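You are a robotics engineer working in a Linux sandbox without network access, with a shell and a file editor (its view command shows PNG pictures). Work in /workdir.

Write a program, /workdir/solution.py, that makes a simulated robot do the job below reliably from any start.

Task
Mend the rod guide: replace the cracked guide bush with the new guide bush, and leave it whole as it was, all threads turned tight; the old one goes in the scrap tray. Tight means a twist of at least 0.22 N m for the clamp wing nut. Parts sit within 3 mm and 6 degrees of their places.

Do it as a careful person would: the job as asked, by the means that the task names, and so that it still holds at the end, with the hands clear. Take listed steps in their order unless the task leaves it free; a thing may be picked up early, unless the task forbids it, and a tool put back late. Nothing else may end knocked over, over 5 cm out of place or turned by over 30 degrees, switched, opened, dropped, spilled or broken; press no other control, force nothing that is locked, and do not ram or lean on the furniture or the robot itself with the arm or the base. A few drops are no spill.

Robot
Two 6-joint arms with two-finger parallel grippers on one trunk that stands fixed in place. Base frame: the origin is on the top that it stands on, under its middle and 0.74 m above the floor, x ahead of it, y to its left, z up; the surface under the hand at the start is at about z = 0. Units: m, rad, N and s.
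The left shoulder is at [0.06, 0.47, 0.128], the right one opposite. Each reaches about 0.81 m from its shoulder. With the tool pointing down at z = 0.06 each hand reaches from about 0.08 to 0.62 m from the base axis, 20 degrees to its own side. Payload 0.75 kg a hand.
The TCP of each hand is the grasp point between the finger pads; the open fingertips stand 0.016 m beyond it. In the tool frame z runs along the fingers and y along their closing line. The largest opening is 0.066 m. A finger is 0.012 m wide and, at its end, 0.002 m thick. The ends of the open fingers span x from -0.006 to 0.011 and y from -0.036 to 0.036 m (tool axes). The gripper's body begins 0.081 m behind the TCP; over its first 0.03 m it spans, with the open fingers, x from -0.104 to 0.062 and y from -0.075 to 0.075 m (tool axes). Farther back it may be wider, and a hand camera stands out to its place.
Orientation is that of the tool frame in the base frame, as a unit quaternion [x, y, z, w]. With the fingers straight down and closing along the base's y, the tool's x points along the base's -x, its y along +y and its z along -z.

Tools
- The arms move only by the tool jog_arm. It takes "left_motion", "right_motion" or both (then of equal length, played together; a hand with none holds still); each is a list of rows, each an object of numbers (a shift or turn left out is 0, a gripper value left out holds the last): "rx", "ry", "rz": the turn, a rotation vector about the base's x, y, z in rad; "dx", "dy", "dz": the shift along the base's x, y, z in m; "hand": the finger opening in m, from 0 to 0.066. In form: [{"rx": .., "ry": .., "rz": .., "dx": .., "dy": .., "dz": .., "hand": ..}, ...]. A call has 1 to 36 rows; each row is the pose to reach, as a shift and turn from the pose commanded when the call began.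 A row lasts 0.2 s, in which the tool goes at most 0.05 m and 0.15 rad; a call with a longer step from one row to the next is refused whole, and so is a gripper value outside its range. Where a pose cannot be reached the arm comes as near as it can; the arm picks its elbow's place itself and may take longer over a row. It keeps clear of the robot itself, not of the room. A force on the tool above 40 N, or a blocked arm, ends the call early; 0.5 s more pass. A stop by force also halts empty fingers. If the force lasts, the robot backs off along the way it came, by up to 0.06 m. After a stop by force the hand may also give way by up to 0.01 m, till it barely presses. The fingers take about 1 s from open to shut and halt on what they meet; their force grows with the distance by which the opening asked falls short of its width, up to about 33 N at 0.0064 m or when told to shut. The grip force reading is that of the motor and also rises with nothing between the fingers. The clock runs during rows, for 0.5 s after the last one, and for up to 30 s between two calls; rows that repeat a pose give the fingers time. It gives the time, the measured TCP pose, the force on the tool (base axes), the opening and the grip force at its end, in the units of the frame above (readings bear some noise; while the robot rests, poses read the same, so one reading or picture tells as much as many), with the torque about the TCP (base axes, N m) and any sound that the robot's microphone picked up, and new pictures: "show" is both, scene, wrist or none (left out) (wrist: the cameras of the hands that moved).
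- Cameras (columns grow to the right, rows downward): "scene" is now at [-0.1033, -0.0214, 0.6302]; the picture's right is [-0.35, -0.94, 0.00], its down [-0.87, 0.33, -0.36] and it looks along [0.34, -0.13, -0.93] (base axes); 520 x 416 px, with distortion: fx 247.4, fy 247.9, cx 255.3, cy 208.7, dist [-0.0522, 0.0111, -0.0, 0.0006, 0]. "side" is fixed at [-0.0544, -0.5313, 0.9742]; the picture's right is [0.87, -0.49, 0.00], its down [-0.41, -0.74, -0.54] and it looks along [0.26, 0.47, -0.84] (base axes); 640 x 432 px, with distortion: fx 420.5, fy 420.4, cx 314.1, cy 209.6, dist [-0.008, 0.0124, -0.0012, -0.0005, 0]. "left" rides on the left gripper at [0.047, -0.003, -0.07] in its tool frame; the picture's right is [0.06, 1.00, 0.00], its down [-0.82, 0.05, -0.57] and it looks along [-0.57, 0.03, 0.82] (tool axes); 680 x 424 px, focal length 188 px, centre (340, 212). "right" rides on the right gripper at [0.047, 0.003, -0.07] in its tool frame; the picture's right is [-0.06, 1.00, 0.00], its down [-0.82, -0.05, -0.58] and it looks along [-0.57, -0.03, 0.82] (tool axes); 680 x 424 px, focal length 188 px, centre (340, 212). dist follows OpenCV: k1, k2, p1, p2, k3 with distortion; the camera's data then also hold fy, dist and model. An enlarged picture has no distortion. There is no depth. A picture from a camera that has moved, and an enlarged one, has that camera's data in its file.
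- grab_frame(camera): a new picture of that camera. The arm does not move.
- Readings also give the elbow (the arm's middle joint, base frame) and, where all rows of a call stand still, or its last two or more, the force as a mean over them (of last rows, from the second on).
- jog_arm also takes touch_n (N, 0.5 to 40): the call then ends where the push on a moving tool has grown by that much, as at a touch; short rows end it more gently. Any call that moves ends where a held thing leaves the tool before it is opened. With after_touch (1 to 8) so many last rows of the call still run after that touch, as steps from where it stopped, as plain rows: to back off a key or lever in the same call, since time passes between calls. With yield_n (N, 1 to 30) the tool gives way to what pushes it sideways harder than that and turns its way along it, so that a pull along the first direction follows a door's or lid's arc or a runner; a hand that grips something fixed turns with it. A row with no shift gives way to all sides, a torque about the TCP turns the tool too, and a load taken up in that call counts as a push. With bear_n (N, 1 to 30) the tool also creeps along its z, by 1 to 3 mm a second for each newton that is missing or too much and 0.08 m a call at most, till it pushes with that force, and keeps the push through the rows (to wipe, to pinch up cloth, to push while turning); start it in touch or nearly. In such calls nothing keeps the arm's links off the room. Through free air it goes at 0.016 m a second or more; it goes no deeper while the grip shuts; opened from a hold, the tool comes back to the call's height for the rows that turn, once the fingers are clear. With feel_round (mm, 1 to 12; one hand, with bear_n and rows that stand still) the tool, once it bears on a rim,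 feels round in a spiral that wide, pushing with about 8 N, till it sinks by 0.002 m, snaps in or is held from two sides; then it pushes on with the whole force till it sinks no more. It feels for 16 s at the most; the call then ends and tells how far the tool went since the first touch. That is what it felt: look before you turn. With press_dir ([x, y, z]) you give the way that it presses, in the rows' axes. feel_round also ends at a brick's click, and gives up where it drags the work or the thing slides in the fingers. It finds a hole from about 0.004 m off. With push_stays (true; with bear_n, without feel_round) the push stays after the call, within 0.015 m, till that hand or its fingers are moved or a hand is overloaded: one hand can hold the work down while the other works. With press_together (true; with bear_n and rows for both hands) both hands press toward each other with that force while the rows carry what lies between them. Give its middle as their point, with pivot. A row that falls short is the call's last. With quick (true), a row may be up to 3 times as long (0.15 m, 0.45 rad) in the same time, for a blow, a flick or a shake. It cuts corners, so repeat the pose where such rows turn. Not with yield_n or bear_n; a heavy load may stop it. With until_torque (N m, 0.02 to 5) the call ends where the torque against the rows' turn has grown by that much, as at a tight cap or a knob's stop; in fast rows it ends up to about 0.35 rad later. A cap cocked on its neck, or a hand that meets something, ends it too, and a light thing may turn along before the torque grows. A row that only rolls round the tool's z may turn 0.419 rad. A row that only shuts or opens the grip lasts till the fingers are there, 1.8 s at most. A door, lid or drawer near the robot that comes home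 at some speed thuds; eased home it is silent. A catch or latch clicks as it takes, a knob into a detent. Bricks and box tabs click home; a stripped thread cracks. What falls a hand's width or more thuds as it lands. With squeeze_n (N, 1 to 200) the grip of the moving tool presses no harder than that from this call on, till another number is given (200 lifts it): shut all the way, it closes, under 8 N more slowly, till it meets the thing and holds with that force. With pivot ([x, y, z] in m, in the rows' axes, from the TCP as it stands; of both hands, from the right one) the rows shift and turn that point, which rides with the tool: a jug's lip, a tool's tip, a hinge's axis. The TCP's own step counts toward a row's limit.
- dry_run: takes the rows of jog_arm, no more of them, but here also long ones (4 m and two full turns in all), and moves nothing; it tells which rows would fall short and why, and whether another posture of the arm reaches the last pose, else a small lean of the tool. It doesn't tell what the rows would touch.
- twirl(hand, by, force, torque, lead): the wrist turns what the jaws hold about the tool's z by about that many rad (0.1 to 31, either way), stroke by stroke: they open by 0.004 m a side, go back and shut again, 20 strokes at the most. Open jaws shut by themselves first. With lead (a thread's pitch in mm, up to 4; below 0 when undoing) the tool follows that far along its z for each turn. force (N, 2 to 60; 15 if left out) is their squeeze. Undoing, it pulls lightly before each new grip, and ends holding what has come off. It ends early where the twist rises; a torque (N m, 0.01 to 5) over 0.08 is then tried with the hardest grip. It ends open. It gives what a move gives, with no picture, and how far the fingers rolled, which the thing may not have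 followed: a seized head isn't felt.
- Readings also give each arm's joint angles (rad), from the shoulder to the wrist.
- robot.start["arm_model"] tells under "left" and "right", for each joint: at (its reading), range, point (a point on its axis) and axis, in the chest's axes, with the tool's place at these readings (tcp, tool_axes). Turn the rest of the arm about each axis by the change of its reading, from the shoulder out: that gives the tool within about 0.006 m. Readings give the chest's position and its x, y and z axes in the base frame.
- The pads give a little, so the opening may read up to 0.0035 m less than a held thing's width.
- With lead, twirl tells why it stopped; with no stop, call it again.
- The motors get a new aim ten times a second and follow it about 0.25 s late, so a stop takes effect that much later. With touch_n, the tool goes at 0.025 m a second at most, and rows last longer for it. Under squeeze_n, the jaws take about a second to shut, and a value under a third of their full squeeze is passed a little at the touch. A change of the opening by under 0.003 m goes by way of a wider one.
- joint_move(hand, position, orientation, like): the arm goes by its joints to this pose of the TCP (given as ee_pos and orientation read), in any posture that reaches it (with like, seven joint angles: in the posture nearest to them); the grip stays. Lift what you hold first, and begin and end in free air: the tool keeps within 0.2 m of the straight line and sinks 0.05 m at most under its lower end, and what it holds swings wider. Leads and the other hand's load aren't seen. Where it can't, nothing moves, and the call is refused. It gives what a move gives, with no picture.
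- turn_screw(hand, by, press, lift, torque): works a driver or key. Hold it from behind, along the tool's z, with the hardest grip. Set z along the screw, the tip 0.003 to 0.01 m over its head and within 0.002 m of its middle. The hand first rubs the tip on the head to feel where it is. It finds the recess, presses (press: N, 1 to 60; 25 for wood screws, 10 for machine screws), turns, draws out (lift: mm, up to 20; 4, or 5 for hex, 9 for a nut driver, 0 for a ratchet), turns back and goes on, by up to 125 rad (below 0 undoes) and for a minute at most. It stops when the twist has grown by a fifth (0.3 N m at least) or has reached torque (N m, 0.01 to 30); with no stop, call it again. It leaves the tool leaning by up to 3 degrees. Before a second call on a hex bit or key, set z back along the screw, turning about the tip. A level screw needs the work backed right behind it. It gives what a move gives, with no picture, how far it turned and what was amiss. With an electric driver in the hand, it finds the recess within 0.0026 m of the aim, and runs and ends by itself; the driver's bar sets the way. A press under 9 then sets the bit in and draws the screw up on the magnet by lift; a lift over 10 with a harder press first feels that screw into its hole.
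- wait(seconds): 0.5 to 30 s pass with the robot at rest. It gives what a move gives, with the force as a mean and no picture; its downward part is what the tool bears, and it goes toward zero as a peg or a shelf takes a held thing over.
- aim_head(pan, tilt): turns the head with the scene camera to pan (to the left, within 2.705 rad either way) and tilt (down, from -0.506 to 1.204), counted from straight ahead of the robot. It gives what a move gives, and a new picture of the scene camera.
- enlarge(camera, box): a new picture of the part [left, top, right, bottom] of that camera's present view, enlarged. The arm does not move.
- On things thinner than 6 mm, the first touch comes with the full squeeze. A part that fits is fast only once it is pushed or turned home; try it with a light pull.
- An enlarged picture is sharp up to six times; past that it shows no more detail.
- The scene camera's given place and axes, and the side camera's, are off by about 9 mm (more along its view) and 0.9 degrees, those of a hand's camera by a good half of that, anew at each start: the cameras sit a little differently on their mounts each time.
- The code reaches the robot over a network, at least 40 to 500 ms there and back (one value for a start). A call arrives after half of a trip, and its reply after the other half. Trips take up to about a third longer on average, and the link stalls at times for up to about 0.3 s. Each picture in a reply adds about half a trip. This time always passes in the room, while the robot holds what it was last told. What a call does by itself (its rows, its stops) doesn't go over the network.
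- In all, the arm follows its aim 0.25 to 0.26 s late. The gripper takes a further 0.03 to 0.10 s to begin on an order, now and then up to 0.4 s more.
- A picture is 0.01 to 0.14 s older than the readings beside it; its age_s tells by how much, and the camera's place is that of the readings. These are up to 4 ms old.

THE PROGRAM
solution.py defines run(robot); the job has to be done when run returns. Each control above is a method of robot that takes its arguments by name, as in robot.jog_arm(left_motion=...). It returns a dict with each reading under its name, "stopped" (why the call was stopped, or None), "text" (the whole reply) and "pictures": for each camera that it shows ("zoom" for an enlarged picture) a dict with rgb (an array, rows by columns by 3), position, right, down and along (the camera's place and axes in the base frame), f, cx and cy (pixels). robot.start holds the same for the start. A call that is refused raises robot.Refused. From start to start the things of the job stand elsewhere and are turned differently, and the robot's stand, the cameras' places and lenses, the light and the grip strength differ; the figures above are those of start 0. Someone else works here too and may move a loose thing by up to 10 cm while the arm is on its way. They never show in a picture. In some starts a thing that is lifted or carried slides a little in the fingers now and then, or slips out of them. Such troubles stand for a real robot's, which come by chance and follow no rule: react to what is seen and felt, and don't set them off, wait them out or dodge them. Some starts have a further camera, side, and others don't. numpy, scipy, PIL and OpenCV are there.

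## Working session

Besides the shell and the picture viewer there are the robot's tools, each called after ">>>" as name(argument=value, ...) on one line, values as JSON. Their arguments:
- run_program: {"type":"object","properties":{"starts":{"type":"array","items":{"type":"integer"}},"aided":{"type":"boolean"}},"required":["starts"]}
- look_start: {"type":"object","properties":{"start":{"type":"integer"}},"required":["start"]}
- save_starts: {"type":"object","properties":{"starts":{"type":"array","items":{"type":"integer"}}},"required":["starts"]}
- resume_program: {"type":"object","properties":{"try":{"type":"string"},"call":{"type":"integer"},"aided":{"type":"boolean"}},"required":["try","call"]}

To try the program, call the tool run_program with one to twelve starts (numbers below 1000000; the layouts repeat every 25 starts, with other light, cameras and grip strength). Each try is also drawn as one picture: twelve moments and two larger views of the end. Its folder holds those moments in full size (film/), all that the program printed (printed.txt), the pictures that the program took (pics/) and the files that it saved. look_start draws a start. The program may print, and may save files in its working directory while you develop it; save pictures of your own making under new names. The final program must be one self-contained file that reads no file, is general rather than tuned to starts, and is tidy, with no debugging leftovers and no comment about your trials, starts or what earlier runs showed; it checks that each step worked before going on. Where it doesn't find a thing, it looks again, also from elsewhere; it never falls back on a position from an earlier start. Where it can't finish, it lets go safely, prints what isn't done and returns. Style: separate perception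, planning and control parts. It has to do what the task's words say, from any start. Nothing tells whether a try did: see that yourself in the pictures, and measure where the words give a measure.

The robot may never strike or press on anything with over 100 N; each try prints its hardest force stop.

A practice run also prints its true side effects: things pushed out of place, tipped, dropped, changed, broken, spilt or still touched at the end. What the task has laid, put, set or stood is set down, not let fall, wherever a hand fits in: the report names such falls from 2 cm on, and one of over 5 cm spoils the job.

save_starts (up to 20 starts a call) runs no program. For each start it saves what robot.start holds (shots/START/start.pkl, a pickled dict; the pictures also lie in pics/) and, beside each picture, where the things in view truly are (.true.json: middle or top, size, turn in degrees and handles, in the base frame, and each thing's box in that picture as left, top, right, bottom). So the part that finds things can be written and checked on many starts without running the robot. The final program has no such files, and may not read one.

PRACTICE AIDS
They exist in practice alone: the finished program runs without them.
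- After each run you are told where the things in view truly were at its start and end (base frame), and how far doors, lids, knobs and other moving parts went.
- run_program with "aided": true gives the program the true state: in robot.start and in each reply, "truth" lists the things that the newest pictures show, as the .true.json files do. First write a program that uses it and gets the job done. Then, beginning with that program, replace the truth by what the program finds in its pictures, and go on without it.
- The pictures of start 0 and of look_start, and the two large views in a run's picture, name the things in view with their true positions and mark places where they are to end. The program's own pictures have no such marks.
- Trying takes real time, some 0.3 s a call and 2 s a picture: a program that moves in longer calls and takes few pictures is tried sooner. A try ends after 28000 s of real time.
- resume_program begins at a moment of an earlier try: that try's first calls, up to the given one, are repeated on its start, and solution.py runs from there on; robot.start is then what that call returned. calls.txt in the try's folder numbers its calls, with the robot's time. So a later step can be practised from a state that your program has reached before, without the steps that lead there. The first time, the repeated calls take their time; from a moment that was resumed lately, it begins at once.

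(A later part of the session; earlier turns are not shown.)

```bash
        point = apply(inv(camera), point)
        half = self.size / 2 * np.clip(2 * radius * self.f / max(point[2], 0.02) / self.size[1], 0.2, 1)
        middle = np.clip(self.project(point), half, self.size - half)
        return [int(round(v)) for v in (*(middle - half), *(middle + half))]

'''+s[b:]
open('src/d_view.py','w').write(s)
EOF
cat > src/i_plan.py <<'EOF'


# ----------------------------------------------------------------------------
# Planning: grasps, free places and the hand's room
# ----------------------------------------------------------------------------

def from_above(tip, yaw):
    """The tool's pose with the fingers straight down and their ends at this point."""
    return pose(np.asarray(tip) + Z * FINGER_END, pointing_down(yaw))


def raised(T, height):
    return pose(Z * height) @ T


class Grip:
    """How a kind of part is held. grasps(pose) lists the tool poses that grip it."""

    def __init__(self, grasps, width, opening, overhang):
        self.grasps, self.width, self.opening, self.overhang = grasps, width, opening, overhang


NUT_FINGER_HEIGHT = 3.5 * MM


def nut_grasps(P):
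    return [P @ from_above(Z * NUT_FINGER_HEIGHT, yaw) for yaw in (0, np.pi)]


def clamp_grasps(P):
    return [P @ from_above(mm(0, s * 24, 5), s * np.pi / 2) for s in (-1, 1)]


def knob_grasps(P):
    return [from_above(apply(P, KNOB) - Z * 6 * MM, heading(s * P[:3, 0])) @ pose(-X * 3 * MM) for s in (-1, 1)]


def bush_grasps(P):
    return [P @ from_above(mm(0, -s * 3.5, 8), s * np.pi / 2) for s in (-1, 1)]


BUSH_GRIP = Grip(bush_grasps, BUSH_LENGTH, 0.048, 0.025)
GRIPS = {NUT: Grip(nut_grasps, 2 * HUB_RADIUS, 0.032, 0.004), CLAMP: Grip(clamp_grasps, 0.024, 0.042, 0.005),
         ROD: Grip(knob_grasps, 2 * KNOB_RADIUS, 0.04, 0.0), BUSH: BUSH_GRIP, OLD_BUSH: BUSH_GRIP}


class Room:
    """The bare table as the head saw it, the camera pole, and what stands tall at the table's far side."""

    HAND = mm((-104, -35, -90), (-104, 35, -90), (-35, -75, -90), (-35, 75, -90), (62, -45, -90), (62, 45, -90))
    POLE_RADIUS = 0.03
    MARGIN = 0.03

    def __init__(self, view, bench):
        self.bench = bench
        bare = cv2.morphologyEx(Plan(view).bare().astype(np.uint8), cv2.MORPH_OPEN, np.ones((7, 7), np.uint8)) > 0
        self.bare = bare & (Plan.POINTS[..., 0] > -0.02)
        low = bare | Plan.within(bench.guide.pose, mm(-100, -65), mm(100, 65))
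        self.ahead = Plan.depth(np.maximum.accumulate(low[::-1], axis=0)[::-1])

    def crowding(self, T):
        """By how much the gripper's body lacks a fair distance from the pole and the tall things."""
        hull = apply(T, self.HAND)
        pole = np.linalg.norm(hull[:, :2], axis=1).min() - self.POLE_RADIUS
        wall = (Plan.read(self.ahead, hull) + 0.3 * hull[:, 2]).min()
        return max(self.MARGIN - pole, 0) + max(self.MARGIN - wall, 0)

    def cost(self, hand, poses):
        joints = [hand.joints_for(T) for T in poses]
        if any(q is None or abs(q[5]) > 2.75 for q in joints):
            return np.inf
        return sum(10 * self.crowding(T) + 0.01 * q[5] ** 2 for T, q in zip(poses, joints))

    def easiest(self, hand, options):
        """Of several lists of tool poses, the index of the one that suits the arm best."""
        costs = [self.cost(hand, poses) for poses in options]
        if min(costs) == np.inf:
            raise Trouble(f"a place is out of the {hand.side} arm's reach")
        return int(np.argmin(costs))

    def free_place(self, part, near, hands):
        """A pose on the bare table, near a point and within these hands' reach, for the part that the first holds."""
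        bench, points = self.bench, Plan.POINTS
        taken = Plan.within(bench.guide.pose, mm(-120, -85), mm(120, 85))
        taken |= Plan.within(bench.guide.pose, mm(0, -25), mm(210, 25))
        for other in bench.parts:
            if other.holder is Table and other not in (part, bench.guide):
                taken |= np.linalg.norm(points - other.middle[:2], axis=2) < other.kind.radius
        depth = Plan.depth(self.bare & ~taken)
        cost = np.linalg.norm(points - near[:2], axis=2) + 5 * np.maximum(0.09 - self.ahead, 0)
        cost += 5 * np.maximum(0.15 - np.linalg.norm(points, axis=2), 0)
        for hand in hands:
            reach = np.linalg.norm(points - hand.chain.shoulder[:2], axis=2)
            cost += 20 * np.maximum(np.abs(reach - 0.375) - 0.16, 0)
        options = []
        for yaw in np.arange(0, 2 * np.pi, np.pi / 6):
            arm = turn(Z * yaw)[:2, 1] * max(part.kind.radius - 0.022, 0)
            room = np.min([Plan.read(depth, points + s * arm) for s in (-1, 0, 1)], axis=0)
            total = cost + 20 * np.maximum(0.036 - room, 0)
            place = flat_pose(*points[np.unravel_index(total.argmin(), total.shape)], 0, yaw) @ part.kind.rests[0]
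            options.append((total.min() + self.cost(hands[0], [place @ inv(part.T)]), place))
        total, place = min(options, key=lambda option: option[0])
        if total == np.inf:
            raise Trouble(f"there is no place for the {part.name}")
        return place

    def stroke_range(self, hand, tip):
        """The half turn of the wrist's roll in which the hand is least crowded over this point."""
        q = hand.joints_for(from_above(tip, heading(hand.chain.shoulder - tip)))
        if q is None:
            raise Trouble(f"a wing nut is out of the {hand.side} arm's reach")
        rolls = np.arange(-2.5, 2.51, 0.1)
        costs = [self.crowding(hand.bearings.true_pose(np.r_[q[:5], r])) + 0.0003 * r * r for r in rolls]
        low = rolls[np.convolve(costs, np.ones(32), "valid").argmin()]
        return low, low + np.pi
EOF
cat > src/m_skills.py <<'EOF'


# ----------------------------------------------------------------------------
# Control: handling parts
# ----------------------------------------------------------------------------

class Handling:
    """Finding, picking up, carrying and placing, each checked by sight or feel."""

    CLEAR = 0.10
    HOVER = 0.035

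    def __init__(self, link):
        self.left, self.right, self.head = Hand(link, "left"), Hand(link, "right"), Head(link)
        self.bench, self.room = Bench(), None

    def load(self, hand):
        return next((part for part in self.bench.parts if part.holder is hand), None)

    def travel(self, hand, goal, **options):
        """Up, across and down to a pose, with the fingers and their load above everything on the table."""
        here, load = hand.pose, self.load(hand)
        level = self.CLEAR + FINGER_END + (GRIPS[load.kind].overhang if load else 0)
        stops = []
        if norm((goal - here)[:2, 3]) > 0.012 or abs(turn_vector(goal @ inv(here))[2]) > 0.2:
            stops = [raised(T, level - T[2, 3]) for T in (here, goal) if T[2, 3] < level - 3 * MM]
        return hand.go(*stops, goal, **options)

    def park(self, hand):
        inward = -np.sign(hand.chain.shoulder[1])
        goal = from_above(hand.chain.shoulder * (1, 1, 0) + (0.14, inward * 0.14, 0.19), heading((-1, -inward)))
        if norm(difference(hand.pose, goal)) > 0.03:
            self.travel(hand, goal)

    def survey(self, part):
        """Finds a part with the head's camera, from one side and the other if need be."""
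        self.park(self.left)
        self.park(self.right)
        near = part.middle if part.holder else mm(200, 0, 0)
        for pan in (0.0, 0.5, -0.5):
            view = self.head.view(pan)
            if self.bench.search(view, part, near, self.head.closer):
                self.room = Room(view, self.bench)
                return
        raise Trouble(f"the {part.name} is not to be seen", part)

    def look(self, hand, reply=None, insist=True):
        """Takes the hand's bearings from the guide. insist: the guide has to be in sight from here."""
        view = hand.view(reply)
        if not self.bench.sight(hand, view, insist) and insist:
            raise Trouble("the rod guide is not where it was", self.bench.guide)
        return view

    def take_bearings(self, hand):
        """Looks at the guide from well above it, twice over if this hand never has."""
        for height in (0.17, 0.13)[:1 + (hand.bearings.seen_at is None)]:
            middle = self.bench.guide.pose[:3, 3]
            back = (hand.chain.shoulder - middle) * (1, 1, 0)
            tip = middle + unit(back) * max(0.06, norm(back) - 0.5) + Z * height
            self.look(hand, self.travel(hand, from_above(tip, heading(back) + (0.17 - height) * 10), show="wrist"))

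    def examine(self, hand, part, spread):
        margin = 3 * spread[0] + 0.2 * part.kind.radius
        return self.bench.measure(hand.closer(part.middle, part.kind.radius + margin), part, spread)

    def find(self, hand, view, part, spread):
        """Measures a part where it should be, or else finds it in the hand's whole view."""
        if self.examine(hand, part, spread):
            return
        if not (part.kind.colour and self.bench.search(view, part, part.middle, hand.closer)):
            raise Trouble(f"the {part.name} is not where it was", part)

    def pick_up(self, hand, part, places=()):
        """Grips a part, in a way that also suits one of the poses it is to go to."""
        if part.holder is hand:
            return
        grip, built_in = GRIPS[part.kind], part.holder is self.bench.guide
        spread = spread_of(1.5, 1, 1.5, 1.5) if built_in else spread_of(4, 4, 5, 5)
        for _ in range(4):
            grasps = grip.grasps(part.pose)
            options = [[T] + [P @ inv(part.pose) @ T for P in chosen]
                       for T in grasps for chosen in [[P] for P in places] or [[]]]
            way = self.room.easiest(hand, options) * len(grasps) // len(options)
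            opening = grip.opening + 0.008 * (not built_in)
            reply = self.travel(hand, raised(grasps[way], self.HOVER), opening=opening, show="wrist")
            self.find(hand, self.look(hand, reply, built_in), part, spread)
            change = difference(grasps[way], grip.grasps(part.pose)[way])
            if norm(change[:3]) < 8 * MM and norm(change[3:]) < 10 * DEG:
                break
        else:
            raise Trouble(f"the {part.name} does not keep its place", part)
        self.look(hand, hand.go(grip.grasps(part.pose)[way], speed=0.012, show="wrist"), built_in)
        if not self.examine(hand, part, spread / 2):
            raise Trouble(f"the {part.name} is not between the fingers", part)
        hand.settle(grip.grasps(part.pose)[way], within=1 * MM)
        hand.grip(0.0)
        note("seize", part.name, ft(hand))
        if abs(hand.opening + 1 * MM - grip.width) > 2.5 * MM:
            raise Trouble(f"the {part.name} was not gripped", part)
        part.put(hand)

    def check_hold(self, hand, part):
        """Measures how the part sits in the fingers."""
        if hand.opening < GRIPS[part.kind].width - 4.5 * MM:
            raise Trouble(f"the {part.name} slipped out of the fingers", part)
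        self.examine(hand, part, spread_of(2, 2.5, 5, 4))
        note("held", part.name, mmdeg(difference(pose(rotation=pointing_down(0)), part.T)), round(hand.opening * 1e3, 1))

    def draw_out(self, hand, part, height):
        """Lifts the held part straight off its seat."""
        if hand.feed(raised(hand.pose, height), Z, 0.0) > 7 * MM:
            raise Trouble(f"the {part.name} does not come off")
        self.check_hold(hand, part)

    def let_go(self, hand, part, holder, insist):
        """Opens, draws back, and measures how the part has come to rest."""
        hand.grip(GRIPS[part.kind].opening)
        part.put(holder)
        view = self.look(hand, hand.go(raised(hand.pose, self.HOVER), speed=0.012, show="wrist"), insist)
        self.find(hand, view, part, spread_of(2, 2, 3, 3))

    def set_down(self, hand, part, place):
        """Sets the held part down on a level surface, at this pose."""
        self.look(hand, self.travel(hand, raised(place, 0.014) @ inv(part.T), show="wrist"), False)
        self.check_hold(hand, part)
        if hand.feed(place @ inv(part.T), -Z, 0.018) > 8 * MM:
            raise Trouble(f"something is in the way of the {part.name}")
        self.let_go(hand, part, Table, False)

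    def put_aside(self, hand, part, *takers):
        place = self.room.free_place(part, apply(self.bench.guide.pose, SADDLE), [hand, *takers])
        self.set_down(hand, part, place)

    def insert(self, hand, part, places, mouth):
        """Lowers the held part to one of these poses in the guide's frame; it enters at the height mouth above it."""
        guide = self.bench.guide
        place = places[self.room.easiest(hand, [[guide.pose @ P @ inv(part.T)] for P in places])]

        def tool(height):
            return raised(guide.pose @ place, height) @ inv(part.T)
        self.look(hand, self.travel(hand, tool(mouth + 0.016), show="wrist"))
        for _ in range(4):
            self.check_hold(hand, part)
            self.look(hand, hand.go(tool(mouth + 4 * MM), speed=0.012, show="wrist"))
            self.check_hold(hand, part)
            hand.settle(tool(mouth + 4 * MM), part.T[:3, 3])
            if hand.feed(tool(0), -Z, 6 * MM) < 4 * MM:
                break
            self.look(hand, hand.go(tool(mouth + 0.01), speed=0.006, free=False, show="wrist"))
        else:
            raise Trouble(f"the {part.name} does not go in")
        self.let_go(hand, part, guide, True)
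        note("inserted", part.name, mmdeg(difference(place, part.T)))


class Threading(Handling):
    """Turning the wing nuts by half turns of the wrist, with the fingers on the hub between the wings."""

    PITCH = 1.25 * MM
    THREAD = 7.7 * MM
    PASSING = 0.054
    TIGHT = 0.62

    def over_stud(self, hand, stud, height, roll):
        """The tool's pose on a stud's axis, with the fingers' ends at this height and the wrist at this roll."""
        tip = apply(self.bench.guide.pose, stud + Z * height)
        T = from_above(tip, heading(hand.chain.shoulder - tip))
        q = hand.joints_for(T)
        if q is None:
            raise Trouble(f"a wing nut is out of the {hand.side} arm's reach")
        return T @ pose(rotation=turn(Z * (roll - q[5])))

    def wing_roll(self, hand, nut, stud, low):
        """The wrist's roll within half a turn above low at which the fingers pass beside the wings."""
        T = self.over_stud(hand, stud, CLAMP_TOP, 0.0)
        return low + (heading((inv(T) @ nut.pose)[:3, 0]) - low) % np.pi

    def on_hub(self, hand, nut, stud, low):
        return self.over_stud(hand, stud, nut.T[2, 3] + NUT_FINGER_HEIGHT, self.wing_roll(hand, nut, stud, low))

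    def gauge(self, hand, nut, stud, reply):
        """Measures the height and turn of a nut on its stud."""
        self.look(hand, reply)
        if not self.examine(hand, nut, spread_of(0.7, 1.5, 1.5, 20)):
            raise Trouble("a wing nut is not to be seen on its stud", nut)
        note("nut at", mmdeg(difference(pose(stud), nut.T)))
        nut.T = flat_pose(*stud[:2], nut.T[2, 3], heading(nut.T[:3, 0]))

    def reach_nut(self, hand, nut, stud, low):
        above = raised(self.on_hub(hand, nut, stud, low), 0.028)
        self.gauge(hand, nut, stud, self.travel(hand, above, opening=self.PASSING, show="wrist"))
        goal = self.on_hub(hand, nut, stud, low)
        self.look(hand, hand.go(raised(goal, 0.028), goal, speed=0.012, show="wrist"))
        hand.settle(self.on_hub(hand, nut, stud, low), within=1 * MM)

    def regrip(self, hand, nut, stud, low, look):
        reply = hand.roll(self.wing_roll(hand, nut, stud, low), self.PASSING, show="wrist" if look else "none")
        if look:
            self.gauge(hand, nut, stud, reply)
            hand.settle(self.on_hub(hand, nut, stud, low), within=1.2 * MM)

    def turn_nut(self, hand, nut, roll, shut=True):
        """Grips the hub and rolls the wrist to this reading."""
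        before = hand.arm.joints[5]
        hand.roll(roll, 0.0 if shut else None)
        turned = before - hand.arm.joints[5]
        nut.T = raised(nut.T, turned * self.PITCH / (2 * np.pi)) @ pose(rotation=turn(Z * turned))
        note("turn", round(turned, 2), ft(hand))
        if abs(hand.opening - 2 * HUB_RADIUS) > 3.5 * MM:
            raise Trouble("a wing nut was not gripped", nut)

    def unscrew(self, hand, nut, stud):
        """Undoes a nut and lifts it off its stud."""
        low, _ = self.room.stroke_range(hand, nut.middle)
        self.reach_nut(hand, nut, stud, low + 0.2)
        for stroke in range(22):
            self.turn_nut(hand, nut, low)
            if nut.T[2, 3] > CLAMP_TOP + self.THREAD + 0.6 * MM:
                rest = hand.pose
                if hand.feed(raised(rest, 0.011), Z, 0.0) < 7 * MM:
                    nut.put(hand, hand.pose @ inv(rest) @ nut.pose)
                    return self.draw_out(hand, nut, 0.011)
                hand.go(rest, free=False)
            self.regrip(hand, nut, stud, low + 0.2, stroke % 3 == 0 and nut.T[2, 3] < CLAMP_TOP + self.THREAD)
        raise Trouble("a wing nut does not come off")

    def tighten(self, hand, nut, high):
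        """Turns on in small steps while the twist is watched. Tells if the nut got tight within the stroke."""
        hand.grip(0.0)
        twist = 0.0
        while hand.arm.joints[5] < high - 0.02:
            step = float(np.clip((self.TIGHT - twist) / 2.2, 0.04, 0.22))
            self.turn_nut(hand, nut, hand.arm.aim[5] + step, shut=False)
            twist = abs(hand.arm.reading("torque")[2])
            if twist >= self.TIGHT:
                return True
        return False

    def screw_down(self, hand, nut, stud):
        """Runs a nut down its stud and turns it tight."""
        low, high = self.room.stroke_range(hand, nut.middle)
        self.reach_nut(hand, nut, stud, low - 0.2)
        for stroke in range(26):
            near_seat = nut.T[2, 3] < CLAMP_TOP + 1.2 * MM
            if not near_seat:
                self.turn_nut(hand, nut, high)
            elif self.tighten(hand, nut, high):
                break
            self.regrip(hand, nut, stud, low - 0.2, stroke % 3 == 2 or nut.T[2, 3] < CLAMP_TOP + 1.9 * MM)
        else:
            raise Trouble("a wing nut does not get tight")
        hand.roll(hand.arm.joints[5] - 0.3)
        hand.grip(self.PASSING)
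        self.gauge(hand, nut, stud, hand.go(raised(hand.pose, 0.03), show="wrist"))
        if abs(nut.T[2, 3] - CLAMP_TOP) > 1.5 * MM:
            raise Trouble("a wing nut is tight before it is down")
EOF
cat > src/n_job.py <<'EOF'


# ----------------------------------------------------------------------------
# The job
# ----------------------------------------------------------------------------

def seated(part, place, shift=2 * MM, angle=4 * DEG):
    """Whether a part lies at this pose in its holder's frame, either way round."""
    off = inv(place) @ part.T
    askew = max(norm(off[1:3, 0]), 0 if part.kind.round_about_x else norm(off[:2, 2]))
    return norm(off[:3, 3]) < shift and askew < angle


class Job(Threading):
    """The steps. Each can be begun again after a trouble, and goes on from how things then are."""

    ROD_PULL = 0.075
    TRIES = 5

    def steps(self):
        return [("find the things", self.prepare),
                ("take the first wing nut off", lambda: self.take_nut_off(0)),
                ("take the second wing nut off", lambda: self.take_nut_off(1)),
                ("take the clamp off", self.take_clamp_off),
                ("draw the rod back", lambda: self.slide_rod(self.ROD_PULL, 5 * MM)),
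                ("put the cracked bush in the tray", self.scrap_old_bush),
                ("fit the new bush", self.fit_new_bush),
                ("push the rod home", lambda: self.slide_rod(0.0, 1.2 * MM)),
                ("put the clamp on", self.put_clamp_on),
                ("put the first wing nut on", lambda: self.put_nut_on(0)),
                ("put the second wing nut on", lambda: self.put_nut_on(1)),
                ("stand clear", lambda: self.park(self.right))]

    def prepare(self):
        for hand in (self.left, self.right):
            self.park(hand)
            if not (hand.calibrate() or hand.calibrate()):
                raise Trouble(f"the {hand.side} camera does not show its fingers clearly")
        for part in (self.bench.guide, self.bench.tray, self.bench.new_bush):
            self.survey(part)
        self.take_bearings(self.right)

    def take_nut_off(self, index):
        nut = self.bench.nuts[index]
        if nut.holder is self.bench.guide:
            self.unscrew(self.right, nut, STUDS[index])
        self.pick_up(self.right, nut)
        self.put_aside(self.right, nut)

    def take_clamp_off(self):
        hand, clamp = self.right, self.bench.clamp
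        self.pick_up(hand, clamp)
        self.draw_out(hand, clamp, 0.044)
        self.put_aside(hand, clamp)

    def slide_rod(self, to, within):
        hand, rod, guide = self.right, self.bench.rod, self.bench.guide
        for _ in range(4):
            self.pick_up(hand, rod)
            for _ in range(10):
                at = (inv(guide.pose) @ rod.pose)[0, 3]
                if abs(to - at) < within / 2:
                    break
                goal = guide.pose @ pose((at + np.clip(to - at, -0.02, 0.02), 0, ROD_HEIGHT)) @ inv(rod.T)
                self.look(hand, hand.go(goal, speed=0.008, free=False, show="wrist"))
                note("rod", mmdeg(difference(guide.pose, rod.pose)), ft(hand))
            self.let_go(hand, rod, guide, True)
            note("rod at", mmdeg(difference(np.eye(4), rod.T)))
            if abs(rod.T[0, 3] - to) < within:
                return
        raise Trouble("the rod does not slide")

    def scrap_old_bush(self):
        hand, bush, tray = self.right, self.bench.old_bush, self.bench.tray
        self.pick_up(hand, bush)
        self.draw_out(hand, bush, 0.022)
        for _ in range(3):
            places = [tray.pose @ flat_pose(0, 0, TRAY_FLOOR + BUSH_RADIUS, k * np.pi / 2) for k in range(4)]
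            place = places[self.room.easiest(hand, [[P @ inv(bush.T)] for P in places])]
            before = tray.middle
            view = self.look(hand, self.travel(hand, raised(place, 0.09) @ inv(bush.T), show="wrist"), False)
            if not (self.bench.measure(view, tray, spread_of(6, 4, 1, 3))
                    or self.bench.search(view, tray, before, hand.closer)):
                raise Trouble("the scrap tray is not where it was", tray)
            if norm((tray.middle - before)[:2]) < 0.012:
                break
        self.set_down(hand, bush, place)
        if np.abs(apply(inv(tray.pose), bush.middle)[:2]).max() > 0.05:
            raise Trouble("the cracked bush is not in the tray")

    def fit_new_bush(self):
        bush, guide = self.bench.new_bush, self.bench.guide
        places = [flat_pose(*SADDLE, yaw) for yaw in (0, np.pi)]

        def reaches(hand, P):
            outward = pose(unit((P[:3, 3] - hand.chain.shoulder) * (1, 1, 0)) * 0.015 + Z * 0.09)
            return any(self.room.cost(hand, [outward @ T]) < np.inf for T in bush_grasps(P))
        fitters = [hand for hand in (self.right, self.left) if reaches(hand, guide.pose @ places[0])]
        takers = [hand for hand in (self.right, self.left) if bush.holder is hand or reaches(hand, bush.pose)]
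        if not (fitters and takers):
            raise Trouble("the new bush or its seat is out of reach", bush)
        hand = next((hand for hand in takers if hand in fitters), None)
        if hand is None:
            self.use(takers[0])
            self.pick_up(takers[0], bush)
            self.draw_out(takers[0], bush, 0.011)
            self.put_aside(takers[0], bush, fitters[0])
            hand = fitters[0]
        self.use(hand)
        self.pick_up(hand, bush, [guide.pose @ P for P in places])
        self.draw_out(hand, bush, 0.022)
        self.insert(hand, bush, places, 0.016)
        if not seated(bush, places[0]):
            raise Trouble("the new bush does not sit in the saddle")
        self.use(self.right)

    def use(self, hand):
        """Makes room for this hand, and lets it find its bearings."""
        self.park(self.left if hand is self.right else self.right)
        if hand.bearings.seen_at is None:
            self.take_bearings(hand)

    def put_clamp_on(self):
        hand, clamp, place = self.right, self.bench.clamp, pose(SADDLE)
        self.pick_up(hand, clamp, [self.bench.guide.pose @ place])
        self.draw_out(hand, clamp, 0.011)
        self.insert(hand, clamp, [place], STUD_TOP - SADDLE[2])
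        if not seated(clamp, place, 2.5 * MM, 3 * DEG):
            raise Trouble("the clamp does not sit on the saddle")

    def put_nut_on(self, index):
        hand, nut, stud = self.right, self.bench.nuts[index], STUDS[index]
        if nut.holder is not self.bench.guide or nut.T[2, 3] > CLAMP_TOP + self.THREAD + 2 * MM:
            self.pick_up(hand, nut)
            self.draw_out(hand, nut, 0.011)
            places = [flat_pose(*stud[:2], CLAMP_TOP + self.THREAD, k * np.pi / 4) for k in range(8)]
            self.insert(hand, nut, places, STUD_TOP - CLAMP_TOP - self.THREAD)
        self.screw_down(hand, nut, stud)

    def free_hands(self):
        """Lets go of what is fixed, takes note of what has been lost, and parks the hands."""
        for hand in (self.left, self.right):
            part = self.load(hand)
            if part is self.bench.rod:
                part.put(self.bench.guide)
            elif part and hand.opening < GRIPS[part.kind].width - 4.5 * MM:
                part.put(Table, flat_pose(*part.pose[:2, 3], 0, heading(part.pose[:3, 0])) @ part.kind.rests[0])
            if not self.load(hand):
                hand.grip(max(hand.opening, 0.044))
            self.park(hand)

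    def regroup(self, trouble):
        self.free_hands()
        if self.room:
            self.survey(self.bench.guide)
            missing = trouble.missing
            if missing and missing.holder is Table and missing.kind.colour and missing is not self.bench.guide:
                self.survey(missing)
            self.take_bearings(self.right)

    def attempt(self, step):
        trouble = None
        for _ in range(self.TRIES):
            try:
                if trouble:
                    self.regroup(trouble)
                return step()
            except Trouble as new_trouble:
                trouble = new_trouble
                note("TROUBLE", trouble)
        raise trouble
EOF
sed -i 's/^STUD_TOP = 77.5 \* MM/STUD_TOP = 77.5 * MM\nTRAY_FLOOR = 4 * MM/' src/c_models.py
python3 - <<'EOF'
s=open('/workdir/dev_common.py').read()
a=s.index('def show(view'); b=s.index('def err(')
s=s[:a]+s[b:]
s=s.replace('''        v,b,T,o=pic; COUNT[0]+=1
        im=v.rgb.copy(); ol=Outline(v,b,T,o,3.0)''','''        v,b,fit,o=pic; COUNT[0]+=1; T=inv(v.camera)@fit.T
        im=v.rgb.copy(); ol=Outline(v,b,T,[Placed(o,inv(fit.T))],3.0)''')
s=s[:s.index('def freeze(')]+'''def freeze(job):
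    import copy
    names={id(Table):'table',id(job.bench.guide):'guide',id(job.left):'left',id(job.right):'right',id(None):None}
    d={'parts':[{**{k:v for k,v in vars(p).items() if k!='kind'},'holder':names[id(p.holder)]} for p in job.bench.parts]}
    for h in (job.left,job.right):
        d[h.side]=({k:v for k,v in vars(h.arm).items() if k not in('link','chain')},{k:v for k,v in vars(h.bearings).items() if k!='chain'},h.mount)
    d['room']={k:(v.astype(np.float16) if v.dtype!=bool else v) for k,v in vars(job.room).items() if k!='bench'}
    d['call']=len(REC[0].log)-1+BASECALL[0]; d['start']={k:v for k,v in START[0].items() if k not in('pictures','truth')}
    return copy.deepcopy(d)
def thaw(d,job):
    b=job.bench; H={'table':Table,'guide':b.guide,'left':job.left,'right':job.right,None:None}
    for p,v in zip(b.parts,d['parts']): vars(p).update(v); p.holder=H[v['holder']]
    for h in (job.left,job.right):
        a,be,h.mount=d[h.side]; vars(h.arm).update(a); vars(h.bearings).update(be)
    job.room=Room.__new__(Room); job.room.bench=b; vars(job.room).update({k:(v.astype(float) if v.dtype!=bool else v) for k,v in d['room'].items()}); BASECALL[0]=d['call']
START=[None]
def begin(robot):
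    robot=Rec(robot); d=pickle.loads(zlib.decompress(base64.b64decode(BLOB))) if BLOB else None
    now=robot.start
    if d:
        pics={s:robot._r.grab_frame(camera=s)['pictures'][s] for s in('left','right')}
        robot.start={**d['start'],**{k:v for k,v in now.items() if k not in('truth','arm_model')},'pictures':pics}
    START[0]=d['start'] if d else now
    link=Link(robot); job=Job(link)
    if d: thaw(d,job); BASECALL[0]+=2
    return robot,link,job,d['next'] if d else 0
def truthline(link,job):
    G=job.bench.guide.pose; tr=link.readings.get('truth',[]); g=[t for t in tr if t['name']=='rod guide']
    if g: G=flat_pose(*g[0]['centre'][:2],0,g[0]['yaw']*DEG)
    return [(t['name'][:9],*np.round(apply(inv(G),t['centre'])*1e3).astype(int).tolist(),round(wrap(t['yaw']*DEG-heading(G[:3,0]))/DEG),t['tilt']) for t in tr if 'tilt' in t and any(w in t['name'] for w in('bush','shift','nut'))]
'''
open('/workdir/dev_common.py','w').write(s)
s=open('/workdir/build.py').read()
s=s.replace('base64,pickle','base64,pickle,zlib').replace('import base64\\n','import base64,zlib\\n').replace('base64.b64encode(blob)','base64.b64encode(zlib.compress(blob))')
open('/workdir/build.py','w').write(s)
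EOF
cat > dev1.py <<'EOF'
def run(robot):
    robot,link,job,first=begin(robot)
    try:
        for i,(name,f) in list(enumerate(job.steps()))[first:LAST]:
            note('=====',i,name,link.readings['time_s']); job.attempt(f)
            note('truth',truthline(link,job))
            pickle.dump({**freeze(job),'next':i+1},open(f'cp_{i}.pkl','wb'))
        print('done')
    except Trouble as t: print('gave up:',i,t)
    finally: robot.save()
LAST=99
EOF
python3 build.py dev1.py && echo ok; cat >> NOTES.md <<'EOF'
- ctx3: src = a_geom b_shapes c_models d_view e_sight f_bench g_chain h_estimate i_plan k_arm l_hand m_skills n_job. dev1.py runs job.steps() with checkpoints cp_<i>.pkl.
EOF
```

```text
ok
```

```bash
cd /workdir; ls; wc -l src/*; cat build.py; cat dev1.py; cat dev_common.py
```

```text
ana.py
ana2.py
ana3.py
ana4.py
ana5.py
ana6.py
ana7.py
ana8.py
ana9.py
build.py
bundle.py
calib_finger.py
calib_model.py
col.py
dev1.py
dev2.py
dev_common.py
errmodel.py
fake.py
gauge.py
lib.py
logview.py
mont.py
nutfit.py
pics
rect.py
runs
shots
solution.py
src
start0
tmp
tsurvey.py
   81 src/a_geom.py
  167 src/b_shapes.py
  117 src/c_models.py
  208 src/d_view.py
  101 src/e_sight.py
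  113 src/f_bench.py
   49 src/g_chain.py
   68 src/h_estimate.py
  115 src/i_plan.py
  132 src/k_arm.py
  167 src/l_hand.py
  256 src/m_skills.py
  171 src/n_job.py
 1745 total
"""build.py            -> final solution.py;  build.py dev.py [runs/NNN_startK/cp_name.pkl] -> dev build (optionally resumed)"""
import glob,sys,re,os,base64,pickle,zlib
text=''.join(open(f).read() for f in sorted(glob.glob('/workdir/src/[a-z]_*.py')))
if len(sys.argv)>1:
    blob=open(sys.argv[2],'rb').read() if len(sys.argv)>2 else None
    if blob: print('resume at call',pickle.loads(blob)['call'])
    text+=f'\nimport base64,zlib\nBLOB={base64.b64encode(zlib.compress(blob)) if blob else None!r}\n'+open('/workdir/dev_common.py').read()+open(sys.argv[1]).read()
else: text=re.sub(r'(?m)^ *note\(.*\n','',text)
open('/workdir/solution.py','w').write(text.rstrip()+'\n')
compile(text,'solution.py','exec')
def run(robot):
    robot,link,job,first=begin(robot)
    try:
        for i,(name,f) in list(enumerate(job.steps()))[first:LAST]:
            note('=====',i,name,link.readings['time_s']); job.attempt(f)
            note('truth',truthline(link,job))
            pickle.dump({**freeze(job),'next':i+1},open(f'cp_{i}.pkl','wb'))
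        print('done')
    except Trouble as t: print('gave up:',i,t)
    finally: robot.save()
LAST=99

import pickle, time
np.set_printoptions(linewidth=200, suppress=True)
class Rec:
    def __init__(s, robot):
        s._r=robot; s.start=robot.start; s.Refused=robot.Refused; s.log=[('start',{},robot.start)]; REC[0]=s
    def __getattr__(s, name):
        f=getattr(s._r,name)
        def call(**k):
            r=f(**k); s.log.append((name,k,{**r,'pictures':{c:{a:(b if a!='rgb' else None) for a,b in p.items()} for c,p in r.get('pictures',{}).items()}})); return r
        return call
    def save(s):
        import zlib
        pickle.dump(s.log,open('log.pkl','wb'))
def mmdeg(d): return np.round(np.r_[np.asarray(d)[:3]*1e3,np.asarray(d)[3:]/DEG],2)
def truth(r,name): return [t for t in r['truth'] if t['name']==name]
LOGF=open('log.txt','w')
def say(*a): print(*a,file=LOGF,flush=True)
def err(h,goal):
    T=h.pose; return mmdeg(np.r_[apply(T,Z*FINGER_END)-apply(goal,Z*FINGER_END),turn_vector(T@inv(goal))])
def ft(h): return h.arm.reading('contact_force'),h.arm.reading('torque'),h.opening,h.arm.reading('gripper_force')
PICS=True; COUNT=[0]
def note(*a,pic=None):
    n=len(REC[0].log)-1+BASECALL[0]
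    say(n,*[str(x).replace('array','') if not isinstance(x,np.ndarray) else '['+' '.join(f'{v:g}' for v in np.round(x,2))+']' for x in a])
    if pic and PICS:
        v,b,fit,o=pic; COUNT[0]+=1; T=inv(v.camera)@fit.T
        im=v.rgb.copy(); ol=Outline(v,b,T,[Placed(o,inv(fit.T))],3.0)
        if len(ol.points):
            for x,y in np.round(ol.at(T)[0]).astype(int): im[max(y,0):y+1,max(x,0):x+1]=(0,255,0)
        cv2.imwrite(f'f{n:03d}_{COUNT[0]}.jpg',im[...,::-1],[1,92])
REC=[None]; BASECALL=[0]
def freeze(job):
    import copy
    names={id(Table):'table',id(job.bench.guide):'guide',id(job.left):'left',id(job.right):'right',id(None):None}
    d={'parts':[{**{k:v for k,v in vars(p).items() if k!='kind'},'holder':names[id(p.holder)]} for p in job.bench.parts]}
    for h in (job.left,job.right):
        d[h.side]=({k:v for k,v in vars(h.arm).items() if k not in('link','chain')},{k:v for k,v in vars(h.bearings).items() if k!='chain'},h.mount)
    d['room']={k:(v.astype(np.float16) if v.dtype!=bool else v) for k,v in vars(job.room).items() if k!='bench'}
    d['call']=len(REC[0].log)-1+BASECALL[0]; d['start']={k:v for k,v in START[0].items() if k not in('pictures','truth')}
    return copy.deepcopy(d)
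def thaw(d,job):
    b=job.bench; H={'table':Table,'guide':b.guide,'left':job.left,'right':job.right,None:None}
    for p,v in zip(b.parts,d['parts']): vars(p).update(v); p.holder=H[v['holder']]
    for h in (job.left,job.right):
        a,be,h.mount=d[h.side]; vars(h.arm).update(a); vars(h.bearings).update(be)
    job.room=Room.__new__(Room); job.room.bench=b; vars(job.room).update({k:(v.astype(float) if v.dtype!=bool else v) for k,v in d['room'].items()}); BASECALL[0]=d['call']
START=[None]
def begin(robot):
    robot=Rec(robot); d=pickle.loads(zlib.decompress(base64.b64decode(BLOB))) if BLOB else None
    now=robot.start
    if d:
        pics={s:robot._r.grab_frame(camera=s)['pictures'][s] for s in('left','right')}
        robot.start={**d['start'],**{k:v for k,v in now.items() if k not in('truth','arm_model')},'pictures':pics}
    START[0]=d['start'] if d else now
    link=Link(robot); job=Job(link)
    if d: thaw(d,job); BASECALL[0]+=2
    return robot,link,job,d['next'] if d else 0
def truthline(link,job):
    G=job.bench.guide.pose; tr=link.readings.get('truth',[]); g=[t for t in tr if t['name']=='rod guide']
    if g: G=flat_pose(*g[0]['centre'][:2],0,g[0]['yaw']*DEG)
    return [(t['name'][:9],*np.round(apply(inv(G),t['centre'])*1e3).astype(int).tolist(),round(wrap(t['yaw']*DEG-heading(G[:3,0]))/DEG),t['tilt']) for t in tr if 'tilt' in t and any(w in t['name'] for w in('bush','shift','nut'))]
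```

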